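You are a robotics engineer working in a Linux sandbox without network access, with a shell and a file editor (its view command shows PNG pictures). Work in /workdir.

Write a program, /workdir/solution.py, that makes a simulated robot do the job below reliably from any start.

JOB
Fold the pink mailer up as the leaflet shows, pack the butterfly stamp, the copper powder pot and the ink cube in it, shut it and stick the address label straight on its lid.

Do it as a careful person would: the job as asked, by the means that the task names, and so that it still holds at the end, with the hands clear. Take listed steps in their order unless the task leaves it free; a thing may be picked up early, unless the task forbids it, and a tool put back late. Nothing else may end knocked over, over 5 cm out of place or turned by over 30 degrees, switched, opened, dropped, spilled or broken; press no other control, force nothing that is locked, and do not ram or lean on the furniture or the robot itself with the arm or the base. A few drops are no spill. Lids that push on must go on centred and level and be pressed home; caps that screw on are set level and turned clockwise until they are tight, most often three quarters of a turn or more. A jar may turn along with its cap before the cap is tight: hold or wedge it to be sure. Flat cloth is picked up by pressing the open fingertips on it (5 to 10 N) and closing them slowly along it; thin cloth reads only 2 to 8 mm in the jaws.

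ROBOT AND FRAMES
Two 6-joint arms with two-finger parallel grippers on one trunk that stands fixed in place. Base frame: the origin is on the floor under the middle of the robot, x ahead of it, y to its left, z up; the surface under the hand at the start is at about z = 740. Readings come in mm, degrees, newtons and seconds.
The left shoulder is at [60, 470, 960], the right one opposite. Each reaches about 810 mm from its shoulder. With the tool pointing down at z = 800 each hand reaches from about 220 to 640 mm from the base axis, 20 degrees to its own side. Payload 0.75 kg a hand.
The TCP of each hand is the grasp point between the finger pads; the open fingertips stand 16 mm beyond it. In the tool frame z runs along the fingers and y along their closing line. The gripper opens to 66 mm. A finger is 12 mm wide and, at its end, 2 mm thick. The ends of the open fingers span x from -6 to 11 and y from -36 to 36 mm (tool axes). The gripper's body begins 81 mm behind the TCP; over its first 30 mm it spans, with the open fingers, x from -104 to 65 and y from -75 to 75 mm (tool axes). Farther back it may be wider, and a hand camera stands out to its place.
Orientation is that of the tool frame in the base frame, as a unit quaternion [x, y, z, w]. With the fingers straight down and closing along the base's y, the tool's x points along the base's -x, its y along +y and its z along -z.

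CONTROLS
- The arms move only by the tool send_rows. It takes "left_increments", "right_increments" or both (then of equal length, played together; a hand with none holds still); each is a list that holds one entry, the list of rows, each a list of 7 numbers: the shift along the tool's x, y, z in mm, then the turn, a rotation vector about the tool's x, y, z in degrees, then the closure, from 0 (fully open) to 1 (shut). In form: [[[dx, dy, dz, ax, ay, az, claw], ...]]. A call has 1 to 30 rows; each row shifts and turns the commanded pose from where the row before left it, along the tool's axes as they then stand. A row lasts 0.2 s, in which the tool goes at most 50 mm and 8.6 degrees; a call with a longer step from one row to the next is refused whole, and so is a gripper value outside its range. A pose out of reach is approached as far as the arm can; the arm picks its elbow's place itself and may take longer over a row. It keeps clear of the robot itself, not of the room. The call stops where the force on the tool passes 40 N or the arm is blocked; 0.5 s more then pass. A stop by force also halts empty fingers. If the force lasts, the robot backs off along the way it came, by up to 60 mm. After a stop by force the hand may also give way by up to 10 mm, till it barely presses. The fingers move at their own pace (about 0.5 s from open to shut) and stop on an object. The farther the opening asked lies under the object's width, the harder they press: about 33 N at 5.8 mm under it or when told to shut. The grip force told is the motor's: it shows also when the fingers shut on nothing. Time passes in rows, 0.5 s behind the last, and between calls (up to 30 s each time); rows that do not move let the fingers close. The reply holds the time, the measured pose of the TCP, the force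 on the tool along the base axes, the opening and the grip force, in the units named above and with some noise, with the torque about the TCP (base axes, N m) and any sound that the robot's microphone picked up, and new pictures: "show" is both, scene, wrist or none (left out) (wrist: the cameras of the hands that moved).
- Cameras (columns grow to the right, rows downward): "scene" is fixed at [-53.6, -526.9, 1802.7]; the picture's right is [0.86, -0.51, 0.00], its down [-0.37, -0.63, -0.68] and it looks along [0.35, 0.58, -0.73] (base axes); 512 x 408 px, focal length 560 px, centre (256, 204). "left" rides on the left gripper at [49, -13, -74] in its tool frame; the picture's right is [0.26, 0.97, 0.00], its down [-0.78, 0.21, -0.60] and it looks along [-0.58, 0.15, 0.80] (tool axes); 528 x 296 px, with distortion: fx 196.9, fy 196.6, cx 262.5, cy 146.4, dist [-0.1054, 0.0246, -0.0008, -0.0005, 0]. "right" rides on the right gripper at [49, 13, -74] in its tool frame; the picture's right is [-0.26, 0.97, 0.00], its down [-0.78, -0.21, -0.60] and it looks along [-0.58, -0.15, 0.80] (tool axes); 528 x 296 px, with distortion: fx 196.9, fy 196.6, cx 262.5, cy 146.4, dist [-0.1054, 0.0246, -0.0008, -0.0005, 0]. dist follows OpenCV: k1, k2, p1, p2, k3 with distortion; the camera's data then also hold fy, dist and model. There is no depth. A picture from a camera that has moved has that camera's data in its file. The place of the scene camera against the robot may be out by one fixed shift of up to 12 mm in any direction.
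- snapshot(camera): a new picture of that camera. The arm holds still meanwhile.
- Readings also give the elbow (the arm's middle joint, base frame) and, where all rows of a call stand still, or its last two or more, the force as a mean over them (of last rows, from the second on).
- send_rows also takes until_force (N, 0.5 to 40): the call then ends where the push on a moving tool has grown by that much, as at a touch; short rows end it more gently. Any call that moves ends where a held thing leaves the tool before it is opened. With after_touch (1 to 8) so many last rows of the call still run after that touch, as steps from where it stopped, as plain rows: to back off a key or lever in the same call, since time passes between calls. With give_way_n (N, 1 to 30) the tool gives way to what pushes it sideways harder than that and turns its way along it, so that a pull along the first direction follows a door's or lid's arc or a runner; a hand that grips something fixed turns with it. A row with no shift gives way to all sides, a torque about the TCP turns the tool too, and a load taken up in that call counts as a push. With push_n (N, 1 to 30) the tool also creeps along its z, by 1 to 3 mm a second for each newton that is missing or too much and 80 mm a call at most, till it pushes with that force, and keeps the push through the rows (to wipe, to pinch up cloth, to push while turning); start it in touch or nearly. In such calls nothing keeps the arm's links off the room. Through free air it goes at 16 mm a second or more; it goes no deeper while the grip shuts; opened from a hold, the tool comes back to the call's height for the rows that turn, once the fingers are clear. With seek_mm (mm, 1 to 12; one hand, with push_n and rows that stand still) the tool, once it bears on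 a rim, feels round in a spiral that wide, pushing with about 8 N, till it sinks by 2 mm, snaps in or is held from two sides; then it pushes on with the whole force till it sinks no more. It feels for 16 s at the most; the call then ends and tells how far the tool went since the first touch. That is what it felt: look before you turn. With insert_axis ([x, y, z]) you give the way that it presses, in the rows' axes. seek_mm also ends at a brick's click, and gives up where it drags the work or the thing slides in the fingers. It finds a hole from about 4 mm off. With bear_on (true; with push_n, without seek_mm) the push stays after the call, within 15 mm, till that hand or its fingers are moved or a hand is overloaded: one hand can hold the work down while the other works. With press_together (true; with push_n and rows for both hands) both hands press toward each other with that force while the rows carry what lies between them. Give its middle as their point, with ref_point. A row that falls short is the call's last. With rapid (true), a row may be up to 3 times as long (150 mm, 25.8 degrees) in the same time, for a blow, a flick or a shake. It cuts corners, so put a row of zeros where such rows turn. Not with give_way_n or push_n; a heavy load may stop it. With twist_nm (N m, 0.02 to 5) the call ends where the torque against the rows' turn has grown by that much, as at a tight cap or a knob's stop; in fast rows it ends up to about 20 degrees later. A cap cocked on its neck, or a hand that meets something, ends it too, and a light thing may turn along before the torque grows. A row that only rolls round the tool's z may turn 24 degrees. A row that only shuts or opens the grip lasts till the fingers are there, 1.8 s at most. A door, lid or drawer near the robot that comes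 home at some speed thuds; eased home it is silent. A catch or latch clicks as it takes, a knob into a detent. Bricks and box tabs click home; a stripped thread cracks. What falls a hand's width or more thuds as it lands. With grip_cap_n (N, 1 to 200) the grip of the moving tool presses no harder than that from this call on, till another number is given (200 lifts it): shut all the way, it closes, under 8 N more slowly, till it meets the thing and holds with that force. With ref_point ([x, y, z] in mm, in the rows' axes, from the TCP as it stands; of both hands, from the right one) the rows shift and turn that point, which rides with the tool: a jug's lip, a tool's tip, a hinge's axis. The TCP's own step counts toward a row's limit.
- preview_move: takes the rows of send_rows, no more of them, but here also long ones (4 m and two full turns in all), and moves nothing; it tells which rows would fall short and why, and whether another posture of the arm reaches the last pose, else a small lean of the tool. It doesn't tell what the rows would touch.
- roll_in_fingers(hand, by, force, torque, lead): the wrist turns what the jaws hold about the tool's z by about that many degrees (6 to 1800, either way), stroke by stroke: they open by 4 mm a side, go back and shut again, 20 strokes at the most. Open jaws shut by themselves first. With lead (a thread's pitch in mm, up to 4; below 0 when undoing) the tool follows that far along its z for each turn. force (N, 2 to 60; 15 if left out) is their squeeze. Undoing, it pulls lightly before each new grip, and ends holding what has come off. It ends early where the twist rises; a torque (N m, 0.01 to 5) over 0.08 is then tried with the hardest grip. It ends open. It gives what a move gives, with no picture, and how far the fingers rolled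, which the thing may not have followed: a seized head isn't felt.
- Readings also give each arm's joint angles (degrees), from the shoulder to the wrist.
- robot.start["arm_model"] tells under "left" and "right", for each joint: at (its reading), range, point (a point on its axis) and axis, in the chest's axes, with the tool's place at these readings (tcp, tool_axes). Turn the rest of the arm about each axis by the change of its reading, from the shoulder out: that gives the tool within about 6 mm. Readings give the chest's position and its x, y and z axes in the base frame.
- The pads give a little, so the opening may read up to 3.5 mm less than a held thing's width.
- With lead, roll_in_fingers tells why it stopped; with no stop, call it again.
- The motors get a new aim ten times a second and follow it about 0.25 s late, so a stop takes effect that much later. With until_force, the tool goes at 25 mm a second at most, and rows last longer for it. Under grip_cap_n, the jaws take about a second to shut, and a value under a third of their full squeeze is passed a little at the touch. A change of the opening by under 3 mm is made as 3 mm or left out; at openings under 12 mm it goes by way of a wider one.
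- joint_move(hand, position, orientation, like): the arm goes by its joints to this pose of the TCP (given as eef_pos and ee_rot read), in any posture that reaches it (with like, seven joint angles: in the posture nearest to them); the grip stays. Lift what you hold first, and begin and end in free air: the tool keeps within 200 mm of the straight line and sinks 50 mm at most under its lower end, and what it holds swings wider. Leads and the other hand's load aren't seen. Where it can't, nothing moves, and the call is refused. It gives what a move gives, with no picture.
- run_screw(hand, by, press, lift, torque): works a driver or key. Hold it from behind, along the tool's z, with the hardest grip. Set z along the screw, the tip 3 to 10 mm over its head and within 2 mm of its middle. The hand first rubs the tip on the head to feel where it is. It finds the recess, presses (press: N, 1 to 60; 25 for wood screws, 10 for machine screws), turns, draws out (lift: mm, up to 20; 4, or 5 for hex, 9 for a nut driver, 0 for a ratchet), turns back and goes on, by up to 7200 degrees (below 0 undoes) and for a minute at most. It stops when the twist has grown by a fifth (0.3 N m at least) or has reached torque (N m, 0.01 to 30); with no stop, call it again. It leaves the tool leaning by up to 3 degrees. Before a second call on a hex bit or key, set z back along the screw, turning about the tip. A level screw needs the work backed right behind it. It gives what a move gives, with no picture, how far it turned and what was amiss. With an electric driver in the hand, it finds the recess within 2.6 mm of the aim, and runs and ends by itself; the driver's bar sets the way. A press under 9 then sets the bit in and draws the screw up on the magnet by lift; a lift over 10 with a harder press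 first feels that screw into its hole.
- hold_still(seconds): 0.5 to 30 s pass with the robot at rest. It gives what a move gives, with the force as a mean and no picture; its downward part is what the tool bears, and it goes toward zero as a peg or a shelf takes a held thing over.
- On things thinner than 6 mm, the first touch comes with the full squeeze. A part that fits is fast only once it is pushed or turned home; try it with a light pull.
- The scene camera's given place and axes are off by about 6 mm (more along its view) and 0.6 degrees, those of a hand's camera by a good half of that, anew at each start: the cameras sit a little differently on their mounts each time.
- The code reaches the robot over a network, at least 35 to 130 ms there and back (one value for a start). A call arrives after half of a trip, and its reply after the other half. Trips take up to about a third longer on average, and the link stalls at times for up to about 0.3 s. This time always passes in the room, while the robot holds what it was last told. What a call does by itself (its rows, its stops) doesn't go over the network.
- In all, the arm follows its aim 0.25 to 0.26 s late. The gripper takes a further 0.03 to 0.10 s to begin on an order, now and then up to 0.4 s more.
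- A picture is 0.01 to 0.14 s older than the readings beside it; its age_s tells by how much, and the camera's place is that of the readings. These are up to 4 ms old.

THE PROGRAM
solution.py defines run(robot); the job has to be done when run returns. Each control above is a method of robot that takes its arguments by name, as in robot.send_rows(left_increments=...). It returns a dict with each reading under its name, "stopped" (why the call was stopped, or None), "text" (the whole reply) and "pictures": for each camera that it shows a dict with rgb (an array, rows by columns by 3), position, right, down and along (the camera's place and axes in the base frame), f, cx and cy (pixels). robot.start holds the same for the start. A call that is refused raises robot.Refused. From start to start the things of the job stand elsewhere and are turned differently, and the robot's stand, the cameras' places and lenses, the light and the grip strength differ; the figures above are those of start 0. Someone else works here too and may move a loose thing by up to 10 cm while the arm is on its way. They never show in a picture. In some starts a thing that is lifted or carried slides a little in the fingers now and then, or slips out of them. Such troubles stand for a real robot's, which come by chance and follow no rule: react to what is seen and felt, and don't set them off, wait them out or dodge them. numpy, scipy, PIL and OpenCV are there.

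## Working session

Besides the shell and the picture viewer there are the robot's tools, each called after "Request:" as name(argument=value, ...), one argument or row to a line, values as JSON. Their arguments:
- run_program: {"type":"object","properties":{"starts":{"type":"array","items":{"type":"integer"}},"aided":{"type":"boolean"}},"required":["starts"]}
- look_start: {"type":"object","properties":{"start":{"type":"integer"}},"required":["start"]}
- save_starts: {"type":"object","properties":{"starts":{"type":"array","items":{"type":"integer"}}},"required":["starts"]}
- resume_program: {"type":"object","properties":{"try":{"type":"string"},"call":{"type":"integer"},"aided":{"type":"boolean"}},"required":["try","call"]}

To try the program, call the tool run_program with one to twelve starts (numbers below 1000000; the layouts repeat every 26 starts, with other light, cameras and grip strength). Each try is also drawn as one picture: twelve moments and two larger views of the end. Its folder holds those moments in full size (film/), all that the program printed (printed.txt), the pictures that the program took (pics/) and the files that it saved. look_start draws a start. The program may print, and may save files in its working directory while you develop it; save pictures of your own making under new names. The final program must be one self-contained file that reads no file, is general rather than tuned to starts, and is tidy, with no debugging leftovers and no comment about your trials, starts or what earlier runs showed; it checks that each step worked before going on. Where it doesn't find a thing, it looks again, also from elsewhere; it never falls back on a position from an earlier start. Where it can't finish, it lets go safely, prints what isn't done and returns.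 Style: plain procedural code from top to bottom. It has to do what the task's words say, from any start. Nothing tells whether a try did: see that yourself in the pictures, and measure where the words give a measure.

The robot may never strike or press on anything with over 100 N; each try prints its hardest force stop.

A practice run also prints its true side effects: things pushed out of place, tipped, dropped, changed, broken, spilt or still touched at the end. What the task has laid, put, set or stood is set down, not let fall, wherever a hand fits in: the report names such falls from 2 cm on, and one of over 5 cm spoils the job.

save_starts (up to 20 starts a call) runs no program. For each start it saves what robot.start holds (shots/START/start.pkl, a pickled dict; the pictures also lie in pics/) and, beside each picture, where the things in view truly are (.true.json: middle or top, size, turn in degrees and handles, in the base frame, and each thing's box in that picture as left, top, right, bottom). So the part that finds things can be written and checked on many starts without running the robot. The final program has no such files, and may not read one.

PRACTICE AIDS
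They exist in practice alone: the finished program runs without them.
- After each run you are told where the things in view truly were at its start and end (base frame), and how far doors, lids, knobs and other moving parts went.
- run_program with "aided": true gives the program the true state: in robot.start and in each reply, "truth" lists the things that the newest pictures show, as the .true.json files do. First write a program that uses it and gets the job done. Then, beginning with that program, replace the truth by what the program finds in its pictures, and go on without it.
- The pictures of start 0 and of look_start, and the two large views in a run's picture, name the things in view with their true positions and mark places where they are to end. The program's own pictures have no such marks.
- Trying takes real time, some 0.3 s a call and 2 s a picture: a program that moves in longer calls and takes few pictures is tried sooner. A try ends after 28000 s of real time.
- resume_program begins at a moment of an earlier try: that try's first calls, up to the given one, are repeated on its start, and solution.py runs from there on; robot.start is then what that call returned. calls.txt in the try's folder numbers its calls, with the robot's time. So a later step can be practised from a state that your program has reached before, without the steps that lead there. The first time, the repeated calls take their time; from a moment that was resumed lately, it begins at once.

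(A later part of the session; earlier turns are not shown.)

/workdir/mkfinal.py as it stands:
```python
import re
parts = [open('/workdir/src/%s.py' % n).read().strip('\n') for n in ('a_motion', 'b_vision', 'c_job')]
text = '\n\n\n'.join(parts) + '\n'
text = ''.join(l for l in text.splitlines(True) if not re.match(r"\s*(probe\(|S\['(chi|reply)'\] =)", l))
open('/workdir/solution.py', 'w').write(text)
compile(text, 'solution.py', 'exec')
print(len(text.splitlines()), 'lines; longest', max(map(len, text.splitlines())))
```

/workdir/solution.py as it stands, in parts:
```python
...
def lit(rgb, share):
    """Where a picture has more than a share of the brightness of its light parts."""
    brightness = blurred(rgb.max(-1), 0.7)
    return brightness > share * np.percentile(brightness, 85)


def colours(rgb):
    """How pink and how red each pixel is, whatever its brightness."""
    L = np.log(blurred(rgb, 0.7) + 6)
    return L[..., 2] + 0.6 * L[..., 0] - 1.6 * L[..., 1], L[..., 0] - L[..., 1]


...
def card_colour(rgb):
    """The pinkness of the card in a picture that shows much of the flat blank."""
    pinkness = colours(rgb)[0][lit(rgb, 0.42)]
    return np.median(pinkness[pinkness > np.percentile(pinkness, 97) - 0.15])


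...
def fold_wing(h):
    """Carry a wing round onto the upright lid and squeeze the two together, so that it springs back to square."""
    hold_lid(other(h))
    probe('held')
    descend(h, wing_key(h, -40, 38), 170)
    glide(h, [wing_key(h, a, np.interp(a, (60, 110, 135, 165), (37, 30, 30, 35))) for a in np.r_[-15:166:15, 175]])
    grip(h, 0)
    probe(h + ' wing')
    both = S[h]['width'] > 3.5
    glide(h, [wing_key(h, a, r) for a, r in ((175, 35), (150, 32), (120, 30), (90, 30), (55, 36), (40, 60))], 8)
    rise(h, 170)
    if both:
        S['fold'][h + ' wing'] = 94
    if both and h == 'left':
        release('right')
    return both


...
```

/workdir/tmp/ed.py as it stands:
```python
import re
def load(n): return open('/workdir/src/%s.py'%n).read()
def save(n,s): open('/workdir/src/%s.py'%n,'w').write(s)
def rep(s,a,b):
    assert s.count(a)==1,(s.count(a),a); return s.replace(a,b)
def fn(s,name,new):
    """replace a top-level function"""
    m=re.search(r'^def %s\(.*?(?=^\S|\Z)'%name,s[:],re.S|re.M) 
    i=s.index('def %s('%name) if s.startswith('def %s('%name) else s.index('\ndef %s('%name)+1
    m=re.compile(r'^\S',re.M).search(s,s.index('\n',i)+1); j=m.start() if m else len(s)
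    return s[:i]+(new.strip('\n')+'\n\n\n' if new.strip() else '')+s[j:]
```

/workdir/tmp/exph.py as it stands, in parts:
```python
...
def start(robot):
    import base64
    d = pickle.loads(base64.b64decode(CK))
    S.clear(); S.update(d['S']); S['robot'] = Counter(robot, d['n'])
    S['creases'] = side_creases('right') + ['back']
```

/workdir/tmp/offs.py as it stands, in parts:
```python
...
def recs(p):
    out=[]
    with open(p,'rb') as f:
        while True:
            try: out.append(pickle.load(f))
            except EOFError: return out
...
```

```bash
cd /workdir && for r in runs/089_* runs/091_* runs/093_*; do echo $r; grep -E "probe (left|right) wing|probe held" $r/notes.txt | sed -E 's/(B|F|Lfe|Rfe|Lbe|Rbe|Lout|Rout|Lin|Rin|Ltop|Rtop)=[-0-9]+ //g' | cut -c1-170; grep -A3 "== 25" $r/notes.txt | sed -E 's/(B|F|Lfe|Rfe|Lbe|Rbe|Lout|Rout|Lin|Rin|Ltop|Rtop)=[-0-9]+ //g' | cut -c1-150; done
```

```text
runs/089_start1003
runs/089_start1011
runs/089_start18
runs/089_start4
runs/089_start46
runs/089_start48
runs/091_start1015
 584   probe held    [ 1. -0.  0.] | l off [ 1. -1.  0.] w1.8 r off [ 2. -0.  7.] w66.0 CLICK
 592   probe right wing [3. 2. 1.] Rwing=172 lid=2 T=2 | l off [-2.  0. -0.] w1.8 r off [2. 1. 1.] w6.0 CLICK
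 643   probe held    [-2. -1. -0.] tuck=58 Rwing=93 | l off [-1.  0.  2.] w65.8 r off [ 1. -1. -0.] w1.8 CLICK
 651   probe left wing [ 2. -4. -2.] tuck=57 Lwing=172 lid=5 Rwing=93 T=4 | l off [ 0. -0.  3.] w6.8 r off [ 6.  4. -0.] w1.8 CLICK
 656 == 25 shut the lid
 662 [415.   1. -92.] Lwing=101 tuck=55 Rwing=93 | moved [ 4. -3. -2.] err [-0.  -2.  -0.6]  | shut_lid:1987
 669   probe lid80   [0. 2. 1.] Lwing=101 tuck=55 lid=75 Rwing=93 | l off [ 3. -1. -1.] w0.0 r off [-3. -2.  9.] w0.0 CLICK
 674   probe vee     [0. 2. 1.] tuck=106 Lwing=101 lid=74 Rwing=93 | l off [ 3. -1. -1.] w0.0 r off [ -6. -10.   9.] w30.8 CLICK
runs/091_start1016
 583   probe held    [ 2. -0. -0.] | l off [-0.  0. -0.] w2.1 r off [ 2. -0.  7.] w65.5 CLICK
 589   probe right wing [ 3. -0.  1.] Rwing=172 | l off [-1.  0. -0.] w2.1 r off [-0. -1. -0.] w6.3 CLICK
 635   probe held    [-1. -1. -1.] tuck=55 Rwing=93 | l off [-1. -2.  2.] w66.1 r off [-0. -2. -0.] w2.1 CLICK
 643   probe left wing [ 0. -3. -1.] tuck=56 Lwing=172 lid=2 Rwing=93 | l off [-2. -3. -2.] w5.9 r off [ 2.  1. -1.] w2.1 CLICK
 648 == 25 shut the lid
 655 [406.  -1. -91.] Lwing=93 tuck=54 Rwing=93 | moved [ 1. -3. -1.] err [ 1.  -0.  -0.1]  | shut_lid:1987
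 660   probe lid80   [-1.  1.  0.] Lwing=93 tuck=54 lid=77 Rwing=93 | l off [1. 1. 1.] w0.0 r off [-1.  4.  5.] w0.0 CLICK
 665   probe vee     [-1.  1.  0.] tuck=122 Lwing=93 lid=74 Rwing=93 | l off [1. 1. 1.] w0.0 r off [-4. -1.  6.] w31.1 CLICK
runs/091_start1017
 605   probe held    [ 1.  1. -0.] | l off [-0. -0. -0.] w1.8 r off [-3.  0. -1.] w66.0 CLICK
 613   probe right wing [ 3. -0.  1.] Rwing=172 | l off [-0.  0. -0.] w1.8 r off [ 2. -1. -0.] w6.2 CLICK
 656   probe held    [2. 0. 0.] tuck=61 lid=2 Rwing=94 | l off [-1. -2.  1.] w65.8 r off [-3. -1.  0.] w1.9 CLICK
 662   probe left wing [ 3. -3. -0.] tuck=61 Lwing=172 lid=4 Rwing=94 T=2 | l off [-3. -2. -2.] w5.9 r off [-0.  1. -0.] w1.9 CLICK
 667 == 25 shut the lid
 672 [411.  -5. -90.] Lwing=94 tuck=54 Rwing=94 | moved [ 5. -4.  0.] err [-0.  -2.   0.3]  | shut_lid:1987
 679   probe lid80   [ 0.  2. -0.] Lwing=94 tuck=54 lid=76 Rwing=94 | l off [-3. -1. -0.] w0.0 r off [-0.  2.  6.] w0.0 CLICK
 683 TEXT ['stopped in row 3 (right hand): the held thing left the tool; the commanded pose is now the measured one']
runs/091_start1018
 544   probe held    [ 1. -0. -1.] | l off [ 2. -0.  2.] w1.9 r off [ 2. -0.  7.] w65.9 CLICK
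 550   probe right wing [ 4. -0.  2.] Rwing=172 | l off [0. 1. 2.] w1.9 r off [ 2. -0. -1.] w6.1 CLICK
 595   probe held    [ 2. -0. -0.] tuck=54 Rwing=93 | l off [-2. -3.  0.] w65.9 r off [-0.  0. -0.] w1.9 CLICK
 601   probe left wing [ 2. -1. -0.] tuck=54 Lwing=172 Rwing=93 | l off [-2. -3. -2.] w5.8 r off [ 1.  1. -0.] w1.9 CLICK
 606 == 25 shut the lid
 611 [395.   9. -89.] Lwing=94 tuck=52 Rwing=93 | moved [ 1. -1. -0.] err [-1.   0.  -0.1]  | shut_lid:1987
 618   probe lid80   [ 1. -0.  0.] Lwing=94 tuck=52 lid=75 Rwing=93 | l off [0. 0. 0.] w0.0 r off [-2.  5.  7.] w0.0 CLICK
 623   probe vee     [ 1. -0.  0.] tuck=126 Lwing=94 lid=71 Rwing=93 | l off [0. 0. 0.] w0.0 r off [-5.  0.  7.] w31.4 CLICK
runs/093_start1021
runs/093_start1022
runs/093_start1023
 572   probe held    [ 1. -0. -0.] | l off [-1. -2. -0.] w2.0 r off [ 2. -1.  7.] w65.6 CLICK
 580   probe right wing [ 3. -0.  1.] Rwing=172 | l off [-2. -1. -0.] w2.0 r off [ 1. -1. -0.] w7.1 CLICK
 624   probe held    [ 1. -0. -0.] tuck=54 Rwing=93 | l off [ 0. -1.  2.] w66.0 r off [-0. -0. -0.] w2.0 CLICK
 631   probe left wing [ 3. -1. -1.] Lwing=172 tuck=54 lid=8 Rwing=93 T=5 | l off [-1. -1. -1.] w7.8 r off [ 2.  2. -1.] w2.4 CLICK
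 636 == 25 shut the lid
 643 [414.   6. -92.] Lwing=102 tuck=52 Rwing=93 | moved [ 4.  0. -2.] err [ 1.  -1.  -0.6]  | shut_lid:1987
 649   probe lid80   [-1.  1.  1.] Lwing=101 tuck=52 lid=77 Rwing=93 | l off [ 1. -1.  1.] w0.0 r off [-0.  2.  4.] w0.0 CLICK
 653 TEXT ['stopped in row 3 (right hand): the held thing left the tool; the commanded pose is now the measured one']
runs/093_start1024
 541   probe held    [ 8. -2. -0.] | l off [-1.  2.  1.] w1.8 r off [ 2. -0.  7.] w65.9 CLICK
 549   probe right wing [ 9. -1.  0.] Rwing=172 | l off [-3.  2.  1.] w1.8 r off [ 0.  2. -2.] w8.0 CLICK
 599   probe held    [ 1. -1. -1.] tuck=57 Rwing=103 | l off [-1. -2.  1.] w65.8 r off [ 2.  1. -0.] w1.9 CLICK
 607   probe left wing [ 0. -1. -1.] tuck=55 Lwing=172 lid=5 Rwing=103 T=4 | l off [ 1. -6. -4.] w7.5 r off [2. 2. 0.] w1.9 CLICK
 612 == 25 shut the lid
 617 [409.   2. -92.] Lwing=94 tuck=55 Rwing=103 | moved [ 1. -0. -1.] err [ 0.  -2.  -0.4]  | shut_lid:1987
 622   probe lid80   [-0.  2.  0.] Lwing=94 tuck=55 lid=76 Rwing=102 | l off [-0. -2. -2.] w0.0 r off [1. 6. 5.] w0.0 CLICK
 627   probe vee     [2. 1. 1.] tuck=117 Lwing=94 lid=79 Rwing=102 | l off [-1. -2. -2.] w0.0 r off [-2. -2.  3.] w33.3 CLICK
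```

```bash
cd /workdir && cat runs/093_start1021/notes.txt | cut -c1-170 | tail -40
```

```text
   0 == 0 find the blank
   6 blank [360.1  23.7 122.1] true [360.   17.  119.5] hit 0.96
  38 gauge [-3.2 -2.4 -0.3] chi (np.float64(0.38458094140563276), 12) True
  38 == 1 find the things to pack
  46 match stamp 270 0.53 [434. 387. 764.] 295 err [1. 3. 0.] -0 tilt 0 in box [ 287. -249.   24.] 175.3
  46 match stamp 270 0.58 [434. 386. 764.] 295 err [1. 3. 0.] -0 tilt 0 in box [ 286. -249.   24.] 175.3
  46 match stamp 270 0.22 [659. 497. 764.] 223 err [226. 113.   0.] -72 tilt 0 in box [ 273. -499.   24.] 103.9
  48 match stamp 110 0.58 [432. 386. 764.] 294 err [-1.  3.  0.] -0 tilt 0 in box [ 288. -247.   24.] 175.1
  48 match pot 270 0.78 [303. 290. 776.] -1 err [1. 4. 0.] 0 tilt 0 in box [267. -88.  36.] -120.6
  48 match pot 270 0.41 [552. 506. 776.] -2 err [250. 220.   0.] 0 tilt 0 in box [ 334. -411.   36.] -121.4
  48 match pot 270 0.41 [666. 506. 776.] 1 err [364. 219.   0.] 0 tilt 0 in box [ 277. -510.   36.] -117.8
  51 match pot 110 0.84 [302. 289. 776.] 2 err [-0.  2.  0.] 0 tilt 0 in box [266. -87.  36.] -117.5
  51 match cube 270 0.72 [404. 283. 761.] 14 err [0. 3. 0.] -2 tilt 0 in box [ 211. -172.   21.] -105.7
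  51 match cube 270 0.71 [403. 283. 761.] 14 err [0. 2. 0.] -2 tilt 0 in box [ 211. -172.   21.] -105.5
  51 match cube 270 0.32 [701. 334. 761.] 16 err [297.  54.   0.] 0 tilt 0 in box [ 110. -456.   21.] -103.5
  53 match cube 110 0.84 [403. 283. 761.] 15 err [-0.  3.  0.] -1 tilt 0 in box [ 211. -171.   21.] -104.2
  55 == 2 find the label
  63 match label 270 0.86 [ 495. -289.  815.] 271 err [ 1. -0.  0.] -0 tilt 0 in box [-332.   28.   75.] 151.4
  63 match label 270 0.87 [ 495. -287.  815.] 271 err [1. 1. 0.] -0 tilt 0 in box [-331.   28.   75.] 151.3
  63 match label 270 0.79 [ 493. -288.  815.] 271 err [-0. -0.  0.] 0 tilt 0 in box [-331.   29.   75.] 151.5
  65 match label 110 0.74 [ 493. -288.  815.] 271 err [ 0. -0.  0.] -0 tilt 0 in box [-331.   29.   75.] 151.3
  66 == 3 clear a space for folding
  66 == 4 turn the blank
  70 [358.  15. 119.]  | moved [ 1.  0. -0.] err [ 1.   0.  -0.1]  | turn_blank:1537
  86 [361.  44. 145.]  | moved [21. 10. -5.] err [ 1.   1.  -0.2]  | turn_blank:1537
 100 [365.  57. 161.]  | moved [ 28.   5. -14.] err [1.  1.  0.1]  | turn_blank:1537
 113 [360.  64. 169.]  | moved [ 34.   5. -22.] err [1.  1.  0.3]  | turn_blank:1537
 128 [355.  67. 175.]  | moved [ 31.   5. -24.] err [1.  1.  0.1]  | turn_blank:1537
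 142 [358.  69. 179.]  | moved [ 29.   6. -26.] err [1.  1.  0.1]  | turn_blank:1537
 158 [ 358.   70. -176.]  | moved [  32.    7. -385.] err [ 1.  1. -0.]  | turn_blank:1537
 170 [ 356.   73. -169.]  | moved [ 34.  11. -23.] err [2.  0.  0.1]  | turn_blank:1537
 182 [ 344.   75. -164.]  | moved [ 31.  12. -25.] err [ 1.   1.  -0.2]  | turn_blank:1537
 196 [ 337.   73. -159.]  | moved [ 28.  13. -25.] err [2.  1.  0.1]  | turn_blank:1537
```

```bash
cd /workdir && python3 - <<'E'
import sys; sys.path.insert(0,'tmp')
from ed import *
s=load('c_job')
s=rep(s,"np.interp(a, (60, 110, 135, 165), (37, 30, 30, 35))","np.interp(a, (60, 110, 165), (37, 30, 28))")
s=rep(s,"((175, 35), (150, 32), (120, 30)","((175, 28), (150, 29), (120, 30)")
save('c_job',s)
E
python3 mkfinal.py; cat > tmp/cast.py <<'E'
import sys, glob, os, pickle, numpy as np, cv2
sys.path.insert(0,'/workdir'); sys.path.insert(0,'/workdir/tmp')
import solution as M
done=set(); out=[]
for f in sorted(glob.glob('/workdir/runs/*/data.pkl')):
    run=f.split('/')[-2]; st=run.split('start')[1]
    if st in done: continue
    fh=open(f,'rb'); recs=[]
    try:
        for _ in range(3): recs.append(pickle.load(fh))
    except EOFError: pass
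    ov=[r for r in recs if r['kind']=='overview']; sv=[r for r in recs if r['kind']=='survey']
    if not ov: continue
    done.add(st)
    line='%-14s'%run
    for h in M.HANDS:
        vals=[]
        for p in ov[0]['pics']+(sv[0]['pics'] if sv else []):
            if p['hand']!=h: continue
            rgb=cv2.imdecode(p['png'],1)
            lvl=M.card_colour(rgb); pk=M.colours(rgb)[0]
            m=(abs(pk-lvl)<0.07)&M.lit(rgb,0.42)
            c=np.median(rgb[m],axis=0); vals.append([*c,np.log((c[0]+6)/(c[1]+6)),np.log((c[2]+6)/(c[1]+6)),lvl])
        v=np.array(vals)
        line+=' | %s rgb %3d %3d %3d r %.2f b %5.2f pk %.2f  sv r %.2f±%.2f b %5.2f±%.2f'%(h[0],*v[0],np.median(v[:,3]),v[:,3].std(),np.median(v[:,4]),v[:,4].std())
    print(line)
E
python3 tmp/cast.py
```

```text
2090 lines; longest 120Traceback (most recent call last):
  File "/workdir/tmp/cast.py", line 19, in <module>
    if p['hand']!=h: continue
       ~^^^^^^^^
KeyError: 'hand'
```

```bash
cd /workdir && sed -i "s/    if not ov: continue/    if not ov or 'hand' not in ov[0]['pics'][0] or len(ov[0]['pics'])<2: continue/" tmp/cast.py && python3 tmp/cast.py
```

```text
067_start0     | l rgb 253 195 201 r 0.25 b  0.03 pk 0.18  sv r 0.25±0.03 b  0.04±0.00 | r rgb 222 168 174 r 0.27 b  0.03 pk 0.20  sv r 0.27±0.00 b  0.03±0.00
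067_start1     | l rgb 195 143 147 r 0.30 b  0.03 pk 0.21  sv r 0.30±0.00 b  0.03±0.00 | r rgb 182 137 143 r 0.27 b  0.04 pk 0.21  sv r 0.28±0.01 b  0.04±0.00
067_start10    | l rgb 208 152 157 r 0.30 b  0.03 pk 0.22  sv r 0.31±0.00 b  0.03±0.00 | r rgb 198 151 160 r 0.26 b  0.06 pk 0.22  sv r 0.26±0.01 b  0.06±0.00
067_start16    | l rgb 168 123 133 r 0.30 b  0.07 pk 0.25  sv r 0.29±0.00 b  0.07±0.00 | r rgb 168 125 138 r 0.28 b  0.09 pk 0.27  sv r 0.29±0.00 b  0.10±0.00
067_start19    | l rgb 177 125 128 r 0.33 b  0.02 pk 0.22  sv r 0.33±0.01 b  0.02±0.00 | r rgb 184 131 133 r 0.33 b  0.01 pk 0.21  sv r 0.33±0.00 b  0.01±0.00
067_start22    | l rgb 182 129 132 r 0.33 b  0.02 pk 0.23  sv r 0.33±0.01 b  0.03±0.00 | r rgb 201 142 147 r 0.34 b  0.03 pk 0.23  sv r 0.33±0.00 b  0.03±0.00
067_start23    | l rgb 216 159 163 r 0.30 b  0.02 pk 0.21  sv r 0.30±0.00 b  0.03±0.00 | r rgb 205 152 159 r 0.29 b  0.04 pk 0.21  sv r 0.29±0.00 b  0.04±0.00
067_start3     | l rgb 175 124 123 r 0.33 b -0.01 pk 0.19  sv r 0.33±0.00 b -0.01±0.00 | r rgb 219 155 154 r 0.33 b -0.01 pk 0.19  sv r 0.33±0.00 b -0.01±0.00
068_start13    | l rgb 201 146 155 r 0.31 b  0.06 pk 0.24  sv r 0.31±0.00 b  0.06±0.00 | r rgb 228 169 179 r 0.29 b  0.06 pk 0.23  sv r 0.29±0.00 b  0.05±0.00
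068_start20    | l rgb 192 146 153 r 0.26 b  0.05 pk 0.21  sv r 0.27±0.00 b  0.05±0.00 | r rgb 191 152 164 r 0.22 b  0.07 pk 0.21  sv r 0.22±0.00 b  0.08±0.00
068_start4     | l rgb 222 163 169 r 0.30 b  0.03 pk 0.21  sv r 0.30±0.01 b  0.03±0.00 | r rgb 224 165 162 r 0.30 b -0.02 pk 0.16  sv r 0.31±0.01 b -0.02±0.00
068_start9     | l rgb 182 136 144 r 0.28 b  0.05 pk 0.22  sv r 0.28±0.00 b  0.06±0.00 | r rgb 211 165 179 r 0.24 b  0.08 pk 0.23  sv r 0.24±0.00 b  0.08±0.00
074_start11    | l rgb 251 193 211 r 0.26 b  0.09 pk 0.23  sv r 0.26±0.00 b  0.09±0.00 | r rgb 201 149 156 r 0.29 b  0.04 pk 0.22  sv r 0.29±0.00 b  0.04±0.00
074_start6     | l rgb 251 197 217 r 0.24 b  0.09 pk 0.23  sv r 0.24±0.01 b  0.09±0.00 | r rgb 224 167 179 r 0.28 b  0.07 pk 0.24  sv r 0.29±0.00 b  0.07±0.00
076_start12    | l rgb 195 146 157 r 0.28 b  0.07 pk 0.24  sv r 0.28±0.00 b  0.07±0.00 | r rgb 212 161 172 r 0.27 b  0.06 pk 0.23  sv r 0.27±0.00 b  0.06±0.00
076_start17    | l rgb 223 160 156 r 0.32 b -0.02 pk 0.17  sv r 0.32±0.00 b -0.02±0.00 | r rgb 241 174 173 r 0.32 b -0.01 pk 0.19  sv r 0.32±0.01 b -0.00±0.00
076_start18    | l rgb 228 174 187 r 0.26 b  0.07 pk 0.23  sv r 0.26±0.00 b  0.07±0.00 | r rgb 227 171 180 r 0.27 b  0.05 pk 0.22  sv r 0.28±0.00 b  0.05±0.00
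076_start21    | l rgb 200 143 154 r 0.32 b  0.07 pk 0.26  sv r 0.32±0.00 b  0.07±0.00 | r rgb 211 154 164 r 0.30 b  0.06 pk 0.24  sv r 0.30±0.00 b  0.06±0.00
076_start24    | l rgb 184 130 128 r 0.33 b -0.01 pk 0.18  sv r 0.33±0.01 b -0.01±0.00 | r rgb 166 126 126 r 0.26 b  0.00 pk 0.16  sv r 0.26±0.00 b  0.00±0.00
076_start25    | l rgb 169 126 134 r 0.28 b  0.06 pk 0.23  sv r 0.28±0.01 b  0.06±0.00 | r rgb 177 124 128 r 0.34 b  0.03 pk 0.23  sv r 0.34±0.00 b  0.03±0.00
077_start27    | l rgb 231 159 155 r 0.36 b -0.02 pk 0.20  sv r 0.36±0.00 b -0.02±0.00 | r rgb 224 165 166 r 0.30 b  0.01 pk 0.18  sv r 0.30±0.00 b  0.01±0.00
077_start28    | l rgb 177 131 137 r 0.29 b  0.04 pk 0.22  sv r 0.29±0.01 b  0.04±0.00 | r rgb 190 148 155 r 0.24 b  0.04 pk 0.19  sv r 0.24±0.01 b  0.04±0.00
077_start33    | l rgb 203 147 152 r 0.31 b  0.03 pk 0.22  sv r 0.31±0.01 b  0.03±0.00 | r rgb 212 152 154 r 0.32 b  0.01 pk 0.20  sv r 0.32±0.00 b  0.01±0.00
077_start34    | l rgb 195 155 162 r 0.22 b  0.04 pk 0.17  sv r 0.22±0.01 b  0.04±0.00 | r rgb 254 199 199 r 0.24 b  0.00 pk 0.14  sv r 0.28±0.04 b  0.00±0.00
077_start36    | l rgb 187 137 143 r 0.30 b  0.04 pk 0.22  sv r 0.30±0.00 b  0.04±0.00 | r rgb 212 158 166 r 0.28 b  0.05 pk 0.22  sv r 0.29±0.01 b  0.05±0.00
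077_start39    | l rgb 203 147 158 r 0.31 b  0.07 pk 0.26  sv r 0.31±0.01 b  0.07±0.00 | r rgb 219 165 179 r 0.27 b  0.08 pk 0.25  sv r 0.28±0.00 b  0.08±0.00
078_start31    | l rgb 230 173 175 r 0.28 b  0.01 pk 0.18  sv r 0.28±0.00 b  0.01±0.00 | r rgb 247 163 154 r 0.40 b -0.05 pk 0.19  sv r 0.41±0.01 b -0.06±0.00
078_start40    | l rgb 212 151 149 r 0.33 b -0.01 pk 0.19  sv r 0.33±0.01 b -0.01±0.00 | r rgb 200 149 155 r 0.28 b  0.04 pk 0.22  sv r 0.29±0.00 b  0.04±0.00
078_start41    | l rgb 223 168 173 r 0.27 b  0.03 pk 0.19  sv r 0.28±0.00 b  0.03±0.00 | r rgb 200 144 146 r 0.32 b  0.01 pk 0.20  sv r 0.32±0.01 b  0.01±0.00
078_start42    | l rgb 206 146 147 r 0.33 b  0.01 pk 0.20  sv r 0.33±0.00 b  0.01±0.00 | r rgb 205 141 138 r 0.36 b -0.02 pk 0.20  sv r 0.36±0.00 b -0.02±0.00
078_start46    | l rgb 198 146 150 r 0.29 b  0.03 pk 0.20  sv r 0.29±0.00 b  0.03±0.00 | r rgb 182 134 135 r 0.29 b  0.01 pk 0.19  sv r 0.30±0.00 b  0.01±0.00
078_start48    | l rgb 226 156 156 r 0.36 b  0.00 pk 0.22  sv r 0.36±0.00 b  0.00±0.00 | r rgb 233 167 171 r 0.32 b  0.02 pk 0.22  sv r 0.33±0.00 b  0.02±0.00
078_start49    | l rgb 233 175 190 r 0.28 b  0.08 pk 0.25  sv r 0.29±0.00 b  0.08±0.00 | r rgb 213 159 171 r 0.28 b  0.07 pk 0.24  sv r 0.28±0.00 b  0.07±0.00
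083_start1003  | l rgb 171 131 140 r 0.26 b  0.06 pk 0.21  sv r 0.25±0.00 b  0.06±0.00 | r rgb 255 201 210 r 0.23 b  0.04 pk 0.17  sv r 0.27±0.04 b  0.04±0.00
083_start1011  | l rgb 159 112 112 r 0.34 b  0.00 pk 0.21  sv r 0.35±0.00 b  0.00±0.00 | r rgb 175 127 127 r 0.31 b  0.00 pk 0.19  sv r 0.31±0.00 b  0.00±0.00
091_start1015  | l rgb 207 161 170 r 0.24 b  0.05 pk 0.20  sv r 0.25±0.01 b  0.05±0.00 | r rgb 228 177 182 r 0.25 b  0.03 pk 0.18  sv r 0.26±0.01 b  0.03±0.00
091_start1016  | l rgb 200 152 161 r 0.27 b  0.06 pk 0.21  sv r 0.27±0.00 b  0.06±0.00 | r rgb 198 147 156 r 0.29 b  0.06 pk 0.23  sv r 0.29±0.00 b  0.06±0.00
091_start1017  | l rgb 197 143 144 r 0.31 b  0.01 pk 0.19  sv r 0.31±0.00 b  0.01±0.00 | r rgb 239 178 182 r 0.29 b  0.02 pk 0.20  sv r 0.29±0.00 b  0.02±0.00
091_start1018  | l rgb 232 176 179 r 0.27 b  0.02 pk 0.17  sv r 0.27±0.01 b  0.01±0.00 | r rgb 255 195 194 r 0.26 b -0.00 pk 0.14  sv r 0.26±0.08 b -0.00±0.00
093_start1021  | l rgb 183 131 136 r 0.32 b  0.04 pk 0.23  sv r 0.32±0.01 b  0.04±0.00 | r rgb 212 151 158 r 0.33 b  0.04 pk 0.24  sv r 0.33±0.00 b  0.05±0.00
093_start1022  | l rgb 193 143 147 r 0.29 b  0.03 pk 0.20  sv r 0.29±0.00 b  0.03±0.00 | r rgb 166 169 209 r -0.02 b  0.21 pk 0.19  sv r -0.02±0.00 b  0.21±0.00
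093_start1023  | l rgb 212 154 150 r 0.31 b -0.03 pk 0.16  sv r 0.31±0.01 b -0.02±0.00 | r rgb 232 161 156 r 0.35 b -0.03 pk 0.17  sv r 0.35±0.01 b -0.03±0.00
093_start1024  | l rgb 195 143 145 r 0.30 b  0.01 pk 0.20  sv r 0.30±0.00 b  0.01±0.00 | r rgb 203 166 182 r 0.19 b  0.09 pk 0.21  sv r 0.19±0.00 b  0.09±0.00
```

```bash
cd /workdir && cat > tmp/cast2.py <<'E'
import sys, glob, os, pickle, numpy as np, cv2
sys.path.insert(0,'/workdir'); sys.path.insert(0,'/workdir/tmp')
import solution as M
rows=[]
for f in sorted(glob.glob('/workdir/shots/*/start.pkl'),key=lambda f:int(f.split('/')[-2])):
    st=int(f.split('/')[-2]); d=pickle.load(open(f,'rb'))
    for cam in ('scene','right','left'):
        rgb=np.array(d['pictures'][cam]['rgb'])
        pk=M.colours(rgb)[0]; m=(abs(pk-0.21)<0.09)&M.lit(rgb,0.42)
        m=cv2.erode(m.astype(np.uint8),np.ones((5,5)))>0
        if m.sum()<300: rows.append((st,cam,None)); continue
        c=np.median(rgb[m],axis=0); rows.append((st,cam,np.r_[c,np.log((c[0]+6)/(c[1]+6)),np.log((c[2]+6)/(c[1]+6))]))
print('none',[(s,c) for s,c,v in rows if v is None and c!='left'], sum(v is None for s,c,v in rows))
ok=sorted([r for r in rows if r[2] is not None],key=lambda r:r[2][3]-r[2][4])
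print(len(ok))
for r in ok[:8]+ok[-8:]: print(r[0],r[1],r[2].round(2))
E
python3 tmp/cast2.py
```

```text
none [] 0
138
1022 right [ 1.72e+02  1.75e+02  2.16e+02 -2.00e-02  2.00e-01]
6 left [2.45e+02 1.92e+02 2.12e+02 2.40e-01 1.00e-01]
20 right [1.77e+02 1.41e+02 1.52e+02 2.20e-01 7.00e-02]
9 right [1.87e+02 1.45e+02 1.59e+02 2.50e-01 9.00e-02]
2013 right [2.11e+02 1.60e+02 1.78e+02 2.70e-01 1.00e-01]
11 left [2.36e+02 1.81e+02 1.98e+02 2.60e-01 9.00e-02]
11 scene [1.75e+02 1.34e+02 1.46e+02 2.60e-01 8.00e-02]
15 right [1.80e+02 1.39e+02 1.48e+02 2.50e-01 6.00e-02]
3 right [ 2.00e+02  1.41e+02  1.40e+02  3.40e-01 -1.00e-02]
3 left [ 1.72e+02  1.21e+02  1.20e+02  3.40e-01 -1.00e-02]
2009 left [ 2.07e+02  1.48e+02  1.44e+02  3.20e-01 -3.00e-02]
4 scene [ 2.34e+02  1.66e+02  1.62e+02  3.30e-01 -2.00e-02]
2006 right [ 1.90e+02  1.35e+02  1.31e+02  3.30e-01 -3.00e-02]
8 right [ 2.11e+02  1.47e+02  1.45e+02  3.50e-01 -1.00e-02]
2001 scene [ 1.80e+02  1.27e+02  1.23e+02  3.40e-01 -3.00e-02]
2006 left [ 2.01e+02  1.39e+02  1.34e+02  3.60e-01 -4.00e-02]
```

Request:
save_starts(
  starts=[2019,2020,2021,2022,2023,2024,2025,2026,2027,2028,2029,2030,2031,2032,2033,2034,2035,2036,2037,2038],
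)

```text
shots/2019: start.pkl, pics/000_scene.true.json, pics/000_right.true.json, pics/000_left.true.json
shots/2020: start.pkl, pics/000_scene.true.json, pics/000_right.true.json, pics/000_left.true.json
shots/2021: start.pkl, pics/000_scene.true.json, pics/000_right.true.json, pics/000_left.true.json
shots/2022: start.pkl, pics/000_scene.true.json, pics/000_right.true.json, pics/000_left.true.json
shots/2023: start.pkl, pics/000_scene.true.json, pics/000_right.true.json, pics/000_left.true.json
shots/2024: start.pkl, pics/000_scene.true.json, pics/000_right.true.json, pics/000_left.true.json
shots/2025: start.pkl, pics/000_scene.true.json, pics/000_right.true.json, pics/000_left.true.json
shots/2026: start.pkl, pics/000_scene.true.json, pics/000_right.true.json, pics/000_left.true.json
shots/2027: start.pkl, pics/000_scene.true.json, pics/000_right.true.json, pics/000_left.true.json
shots/2028: start.pkl, pics/000_scene.true.json, pics/000_right.true.json, pics/000_left.true.json
shots/2029: start.pkl, pics/000_scene.true.json, pics/000_right.true.json, pics/000_left.true.json
shots/2030: start.pkl, pics/000_scene.true.json, pics/000_right.true.json, pics/000_left.true.json
shots/2031: start.pkl, pics/000_scene.true.json, pics/000_right.true.json, pics/000_left.true.json
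shots/2032: start.pkl, pics/000_scene.true.json, pics/000_right.true.json, pics/000_left.true.json
shots/2033: start.pkl, pics/000_scene.true.json, pics/000_right.true.json, pics/000_left.true.json
shots/2034: start.pkl, pics/000_scene.true.json, pics/000_right.true.json, pics/000_left.true.json
shots/2035: start.pkl, pics/000_scene.true.json, pics/000_right.true.json, pics/000_left.true.json
shots/2036: start.pkl, pics/000_scene.true.json, pics/000_right.true.json, pics/000_left.true.json
shots/2037: start.pkl, pics/000_scene.true.json, pics/000_right.true.json, pics/000_left.true.json
shots/2038: start.pkl, pics/000_scene.true.json, pics/000_right.true.json, pics/000_left.true.json
```

```bash
cd /workdir && sed -i 's/^rows=\[\]/rows=[]; np.set_printoptions(suppress=True)/' tmp/cast2.py && python3 tmp/cast2.py && python3 - <<'E'
import pickle, numpy as np, cv2
rows=[]
for s in (1022,8,2010,2036):
    d=pickle.load(open(f'/workdir/shots/{s}/start.pkl','rb'))
    rows.append(np.hstack([np.array(d['pictures'][c]['rgb'])[...,::-1] for c in ('left','right')]))
cv2.imwrite('/workdir/tmp/c.png',cv2.resize(np.vstack(rows),None,fx=.7,fy=.7,interpolation=cv2.INTER_AREA))
E
```

```text
none [] 1
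197
1022 right [172.   175.   216.    -0.02   0.2 ]
2031 scene [255.   217.   232.     0.16   0.07]
2025 left [254.   202.   231.     0.22   0.13]
2025 right [223.   177.   199.     0.22   0.11]
2021 scene [216.   171.   188.     0.23   0.09]
6 left [245.   192.   212.     0.24   0.1 ]
20 right [177.   141.   152.     0.22   0.07]
2031 right [166.   129.   142.     0.24   0.09]
8 right [211.   147.   145.     0.35  -0.01]
2001 scene [180.   127.   123.     0.34  -0.03]
2027 right [238.   167.   163.     0.34  -0.02]
2019 left [181.   127.   123.     0.34  -0.03]
2020 left [227.   157.   153.     0.36  -0.02]
2006 left [201.   139.   134.     0.36  -0.04]
2031 left [208.  138.  138.    0.4   0. ]
2020 scene [223.   157.   146.     0.34  -0.07]
```

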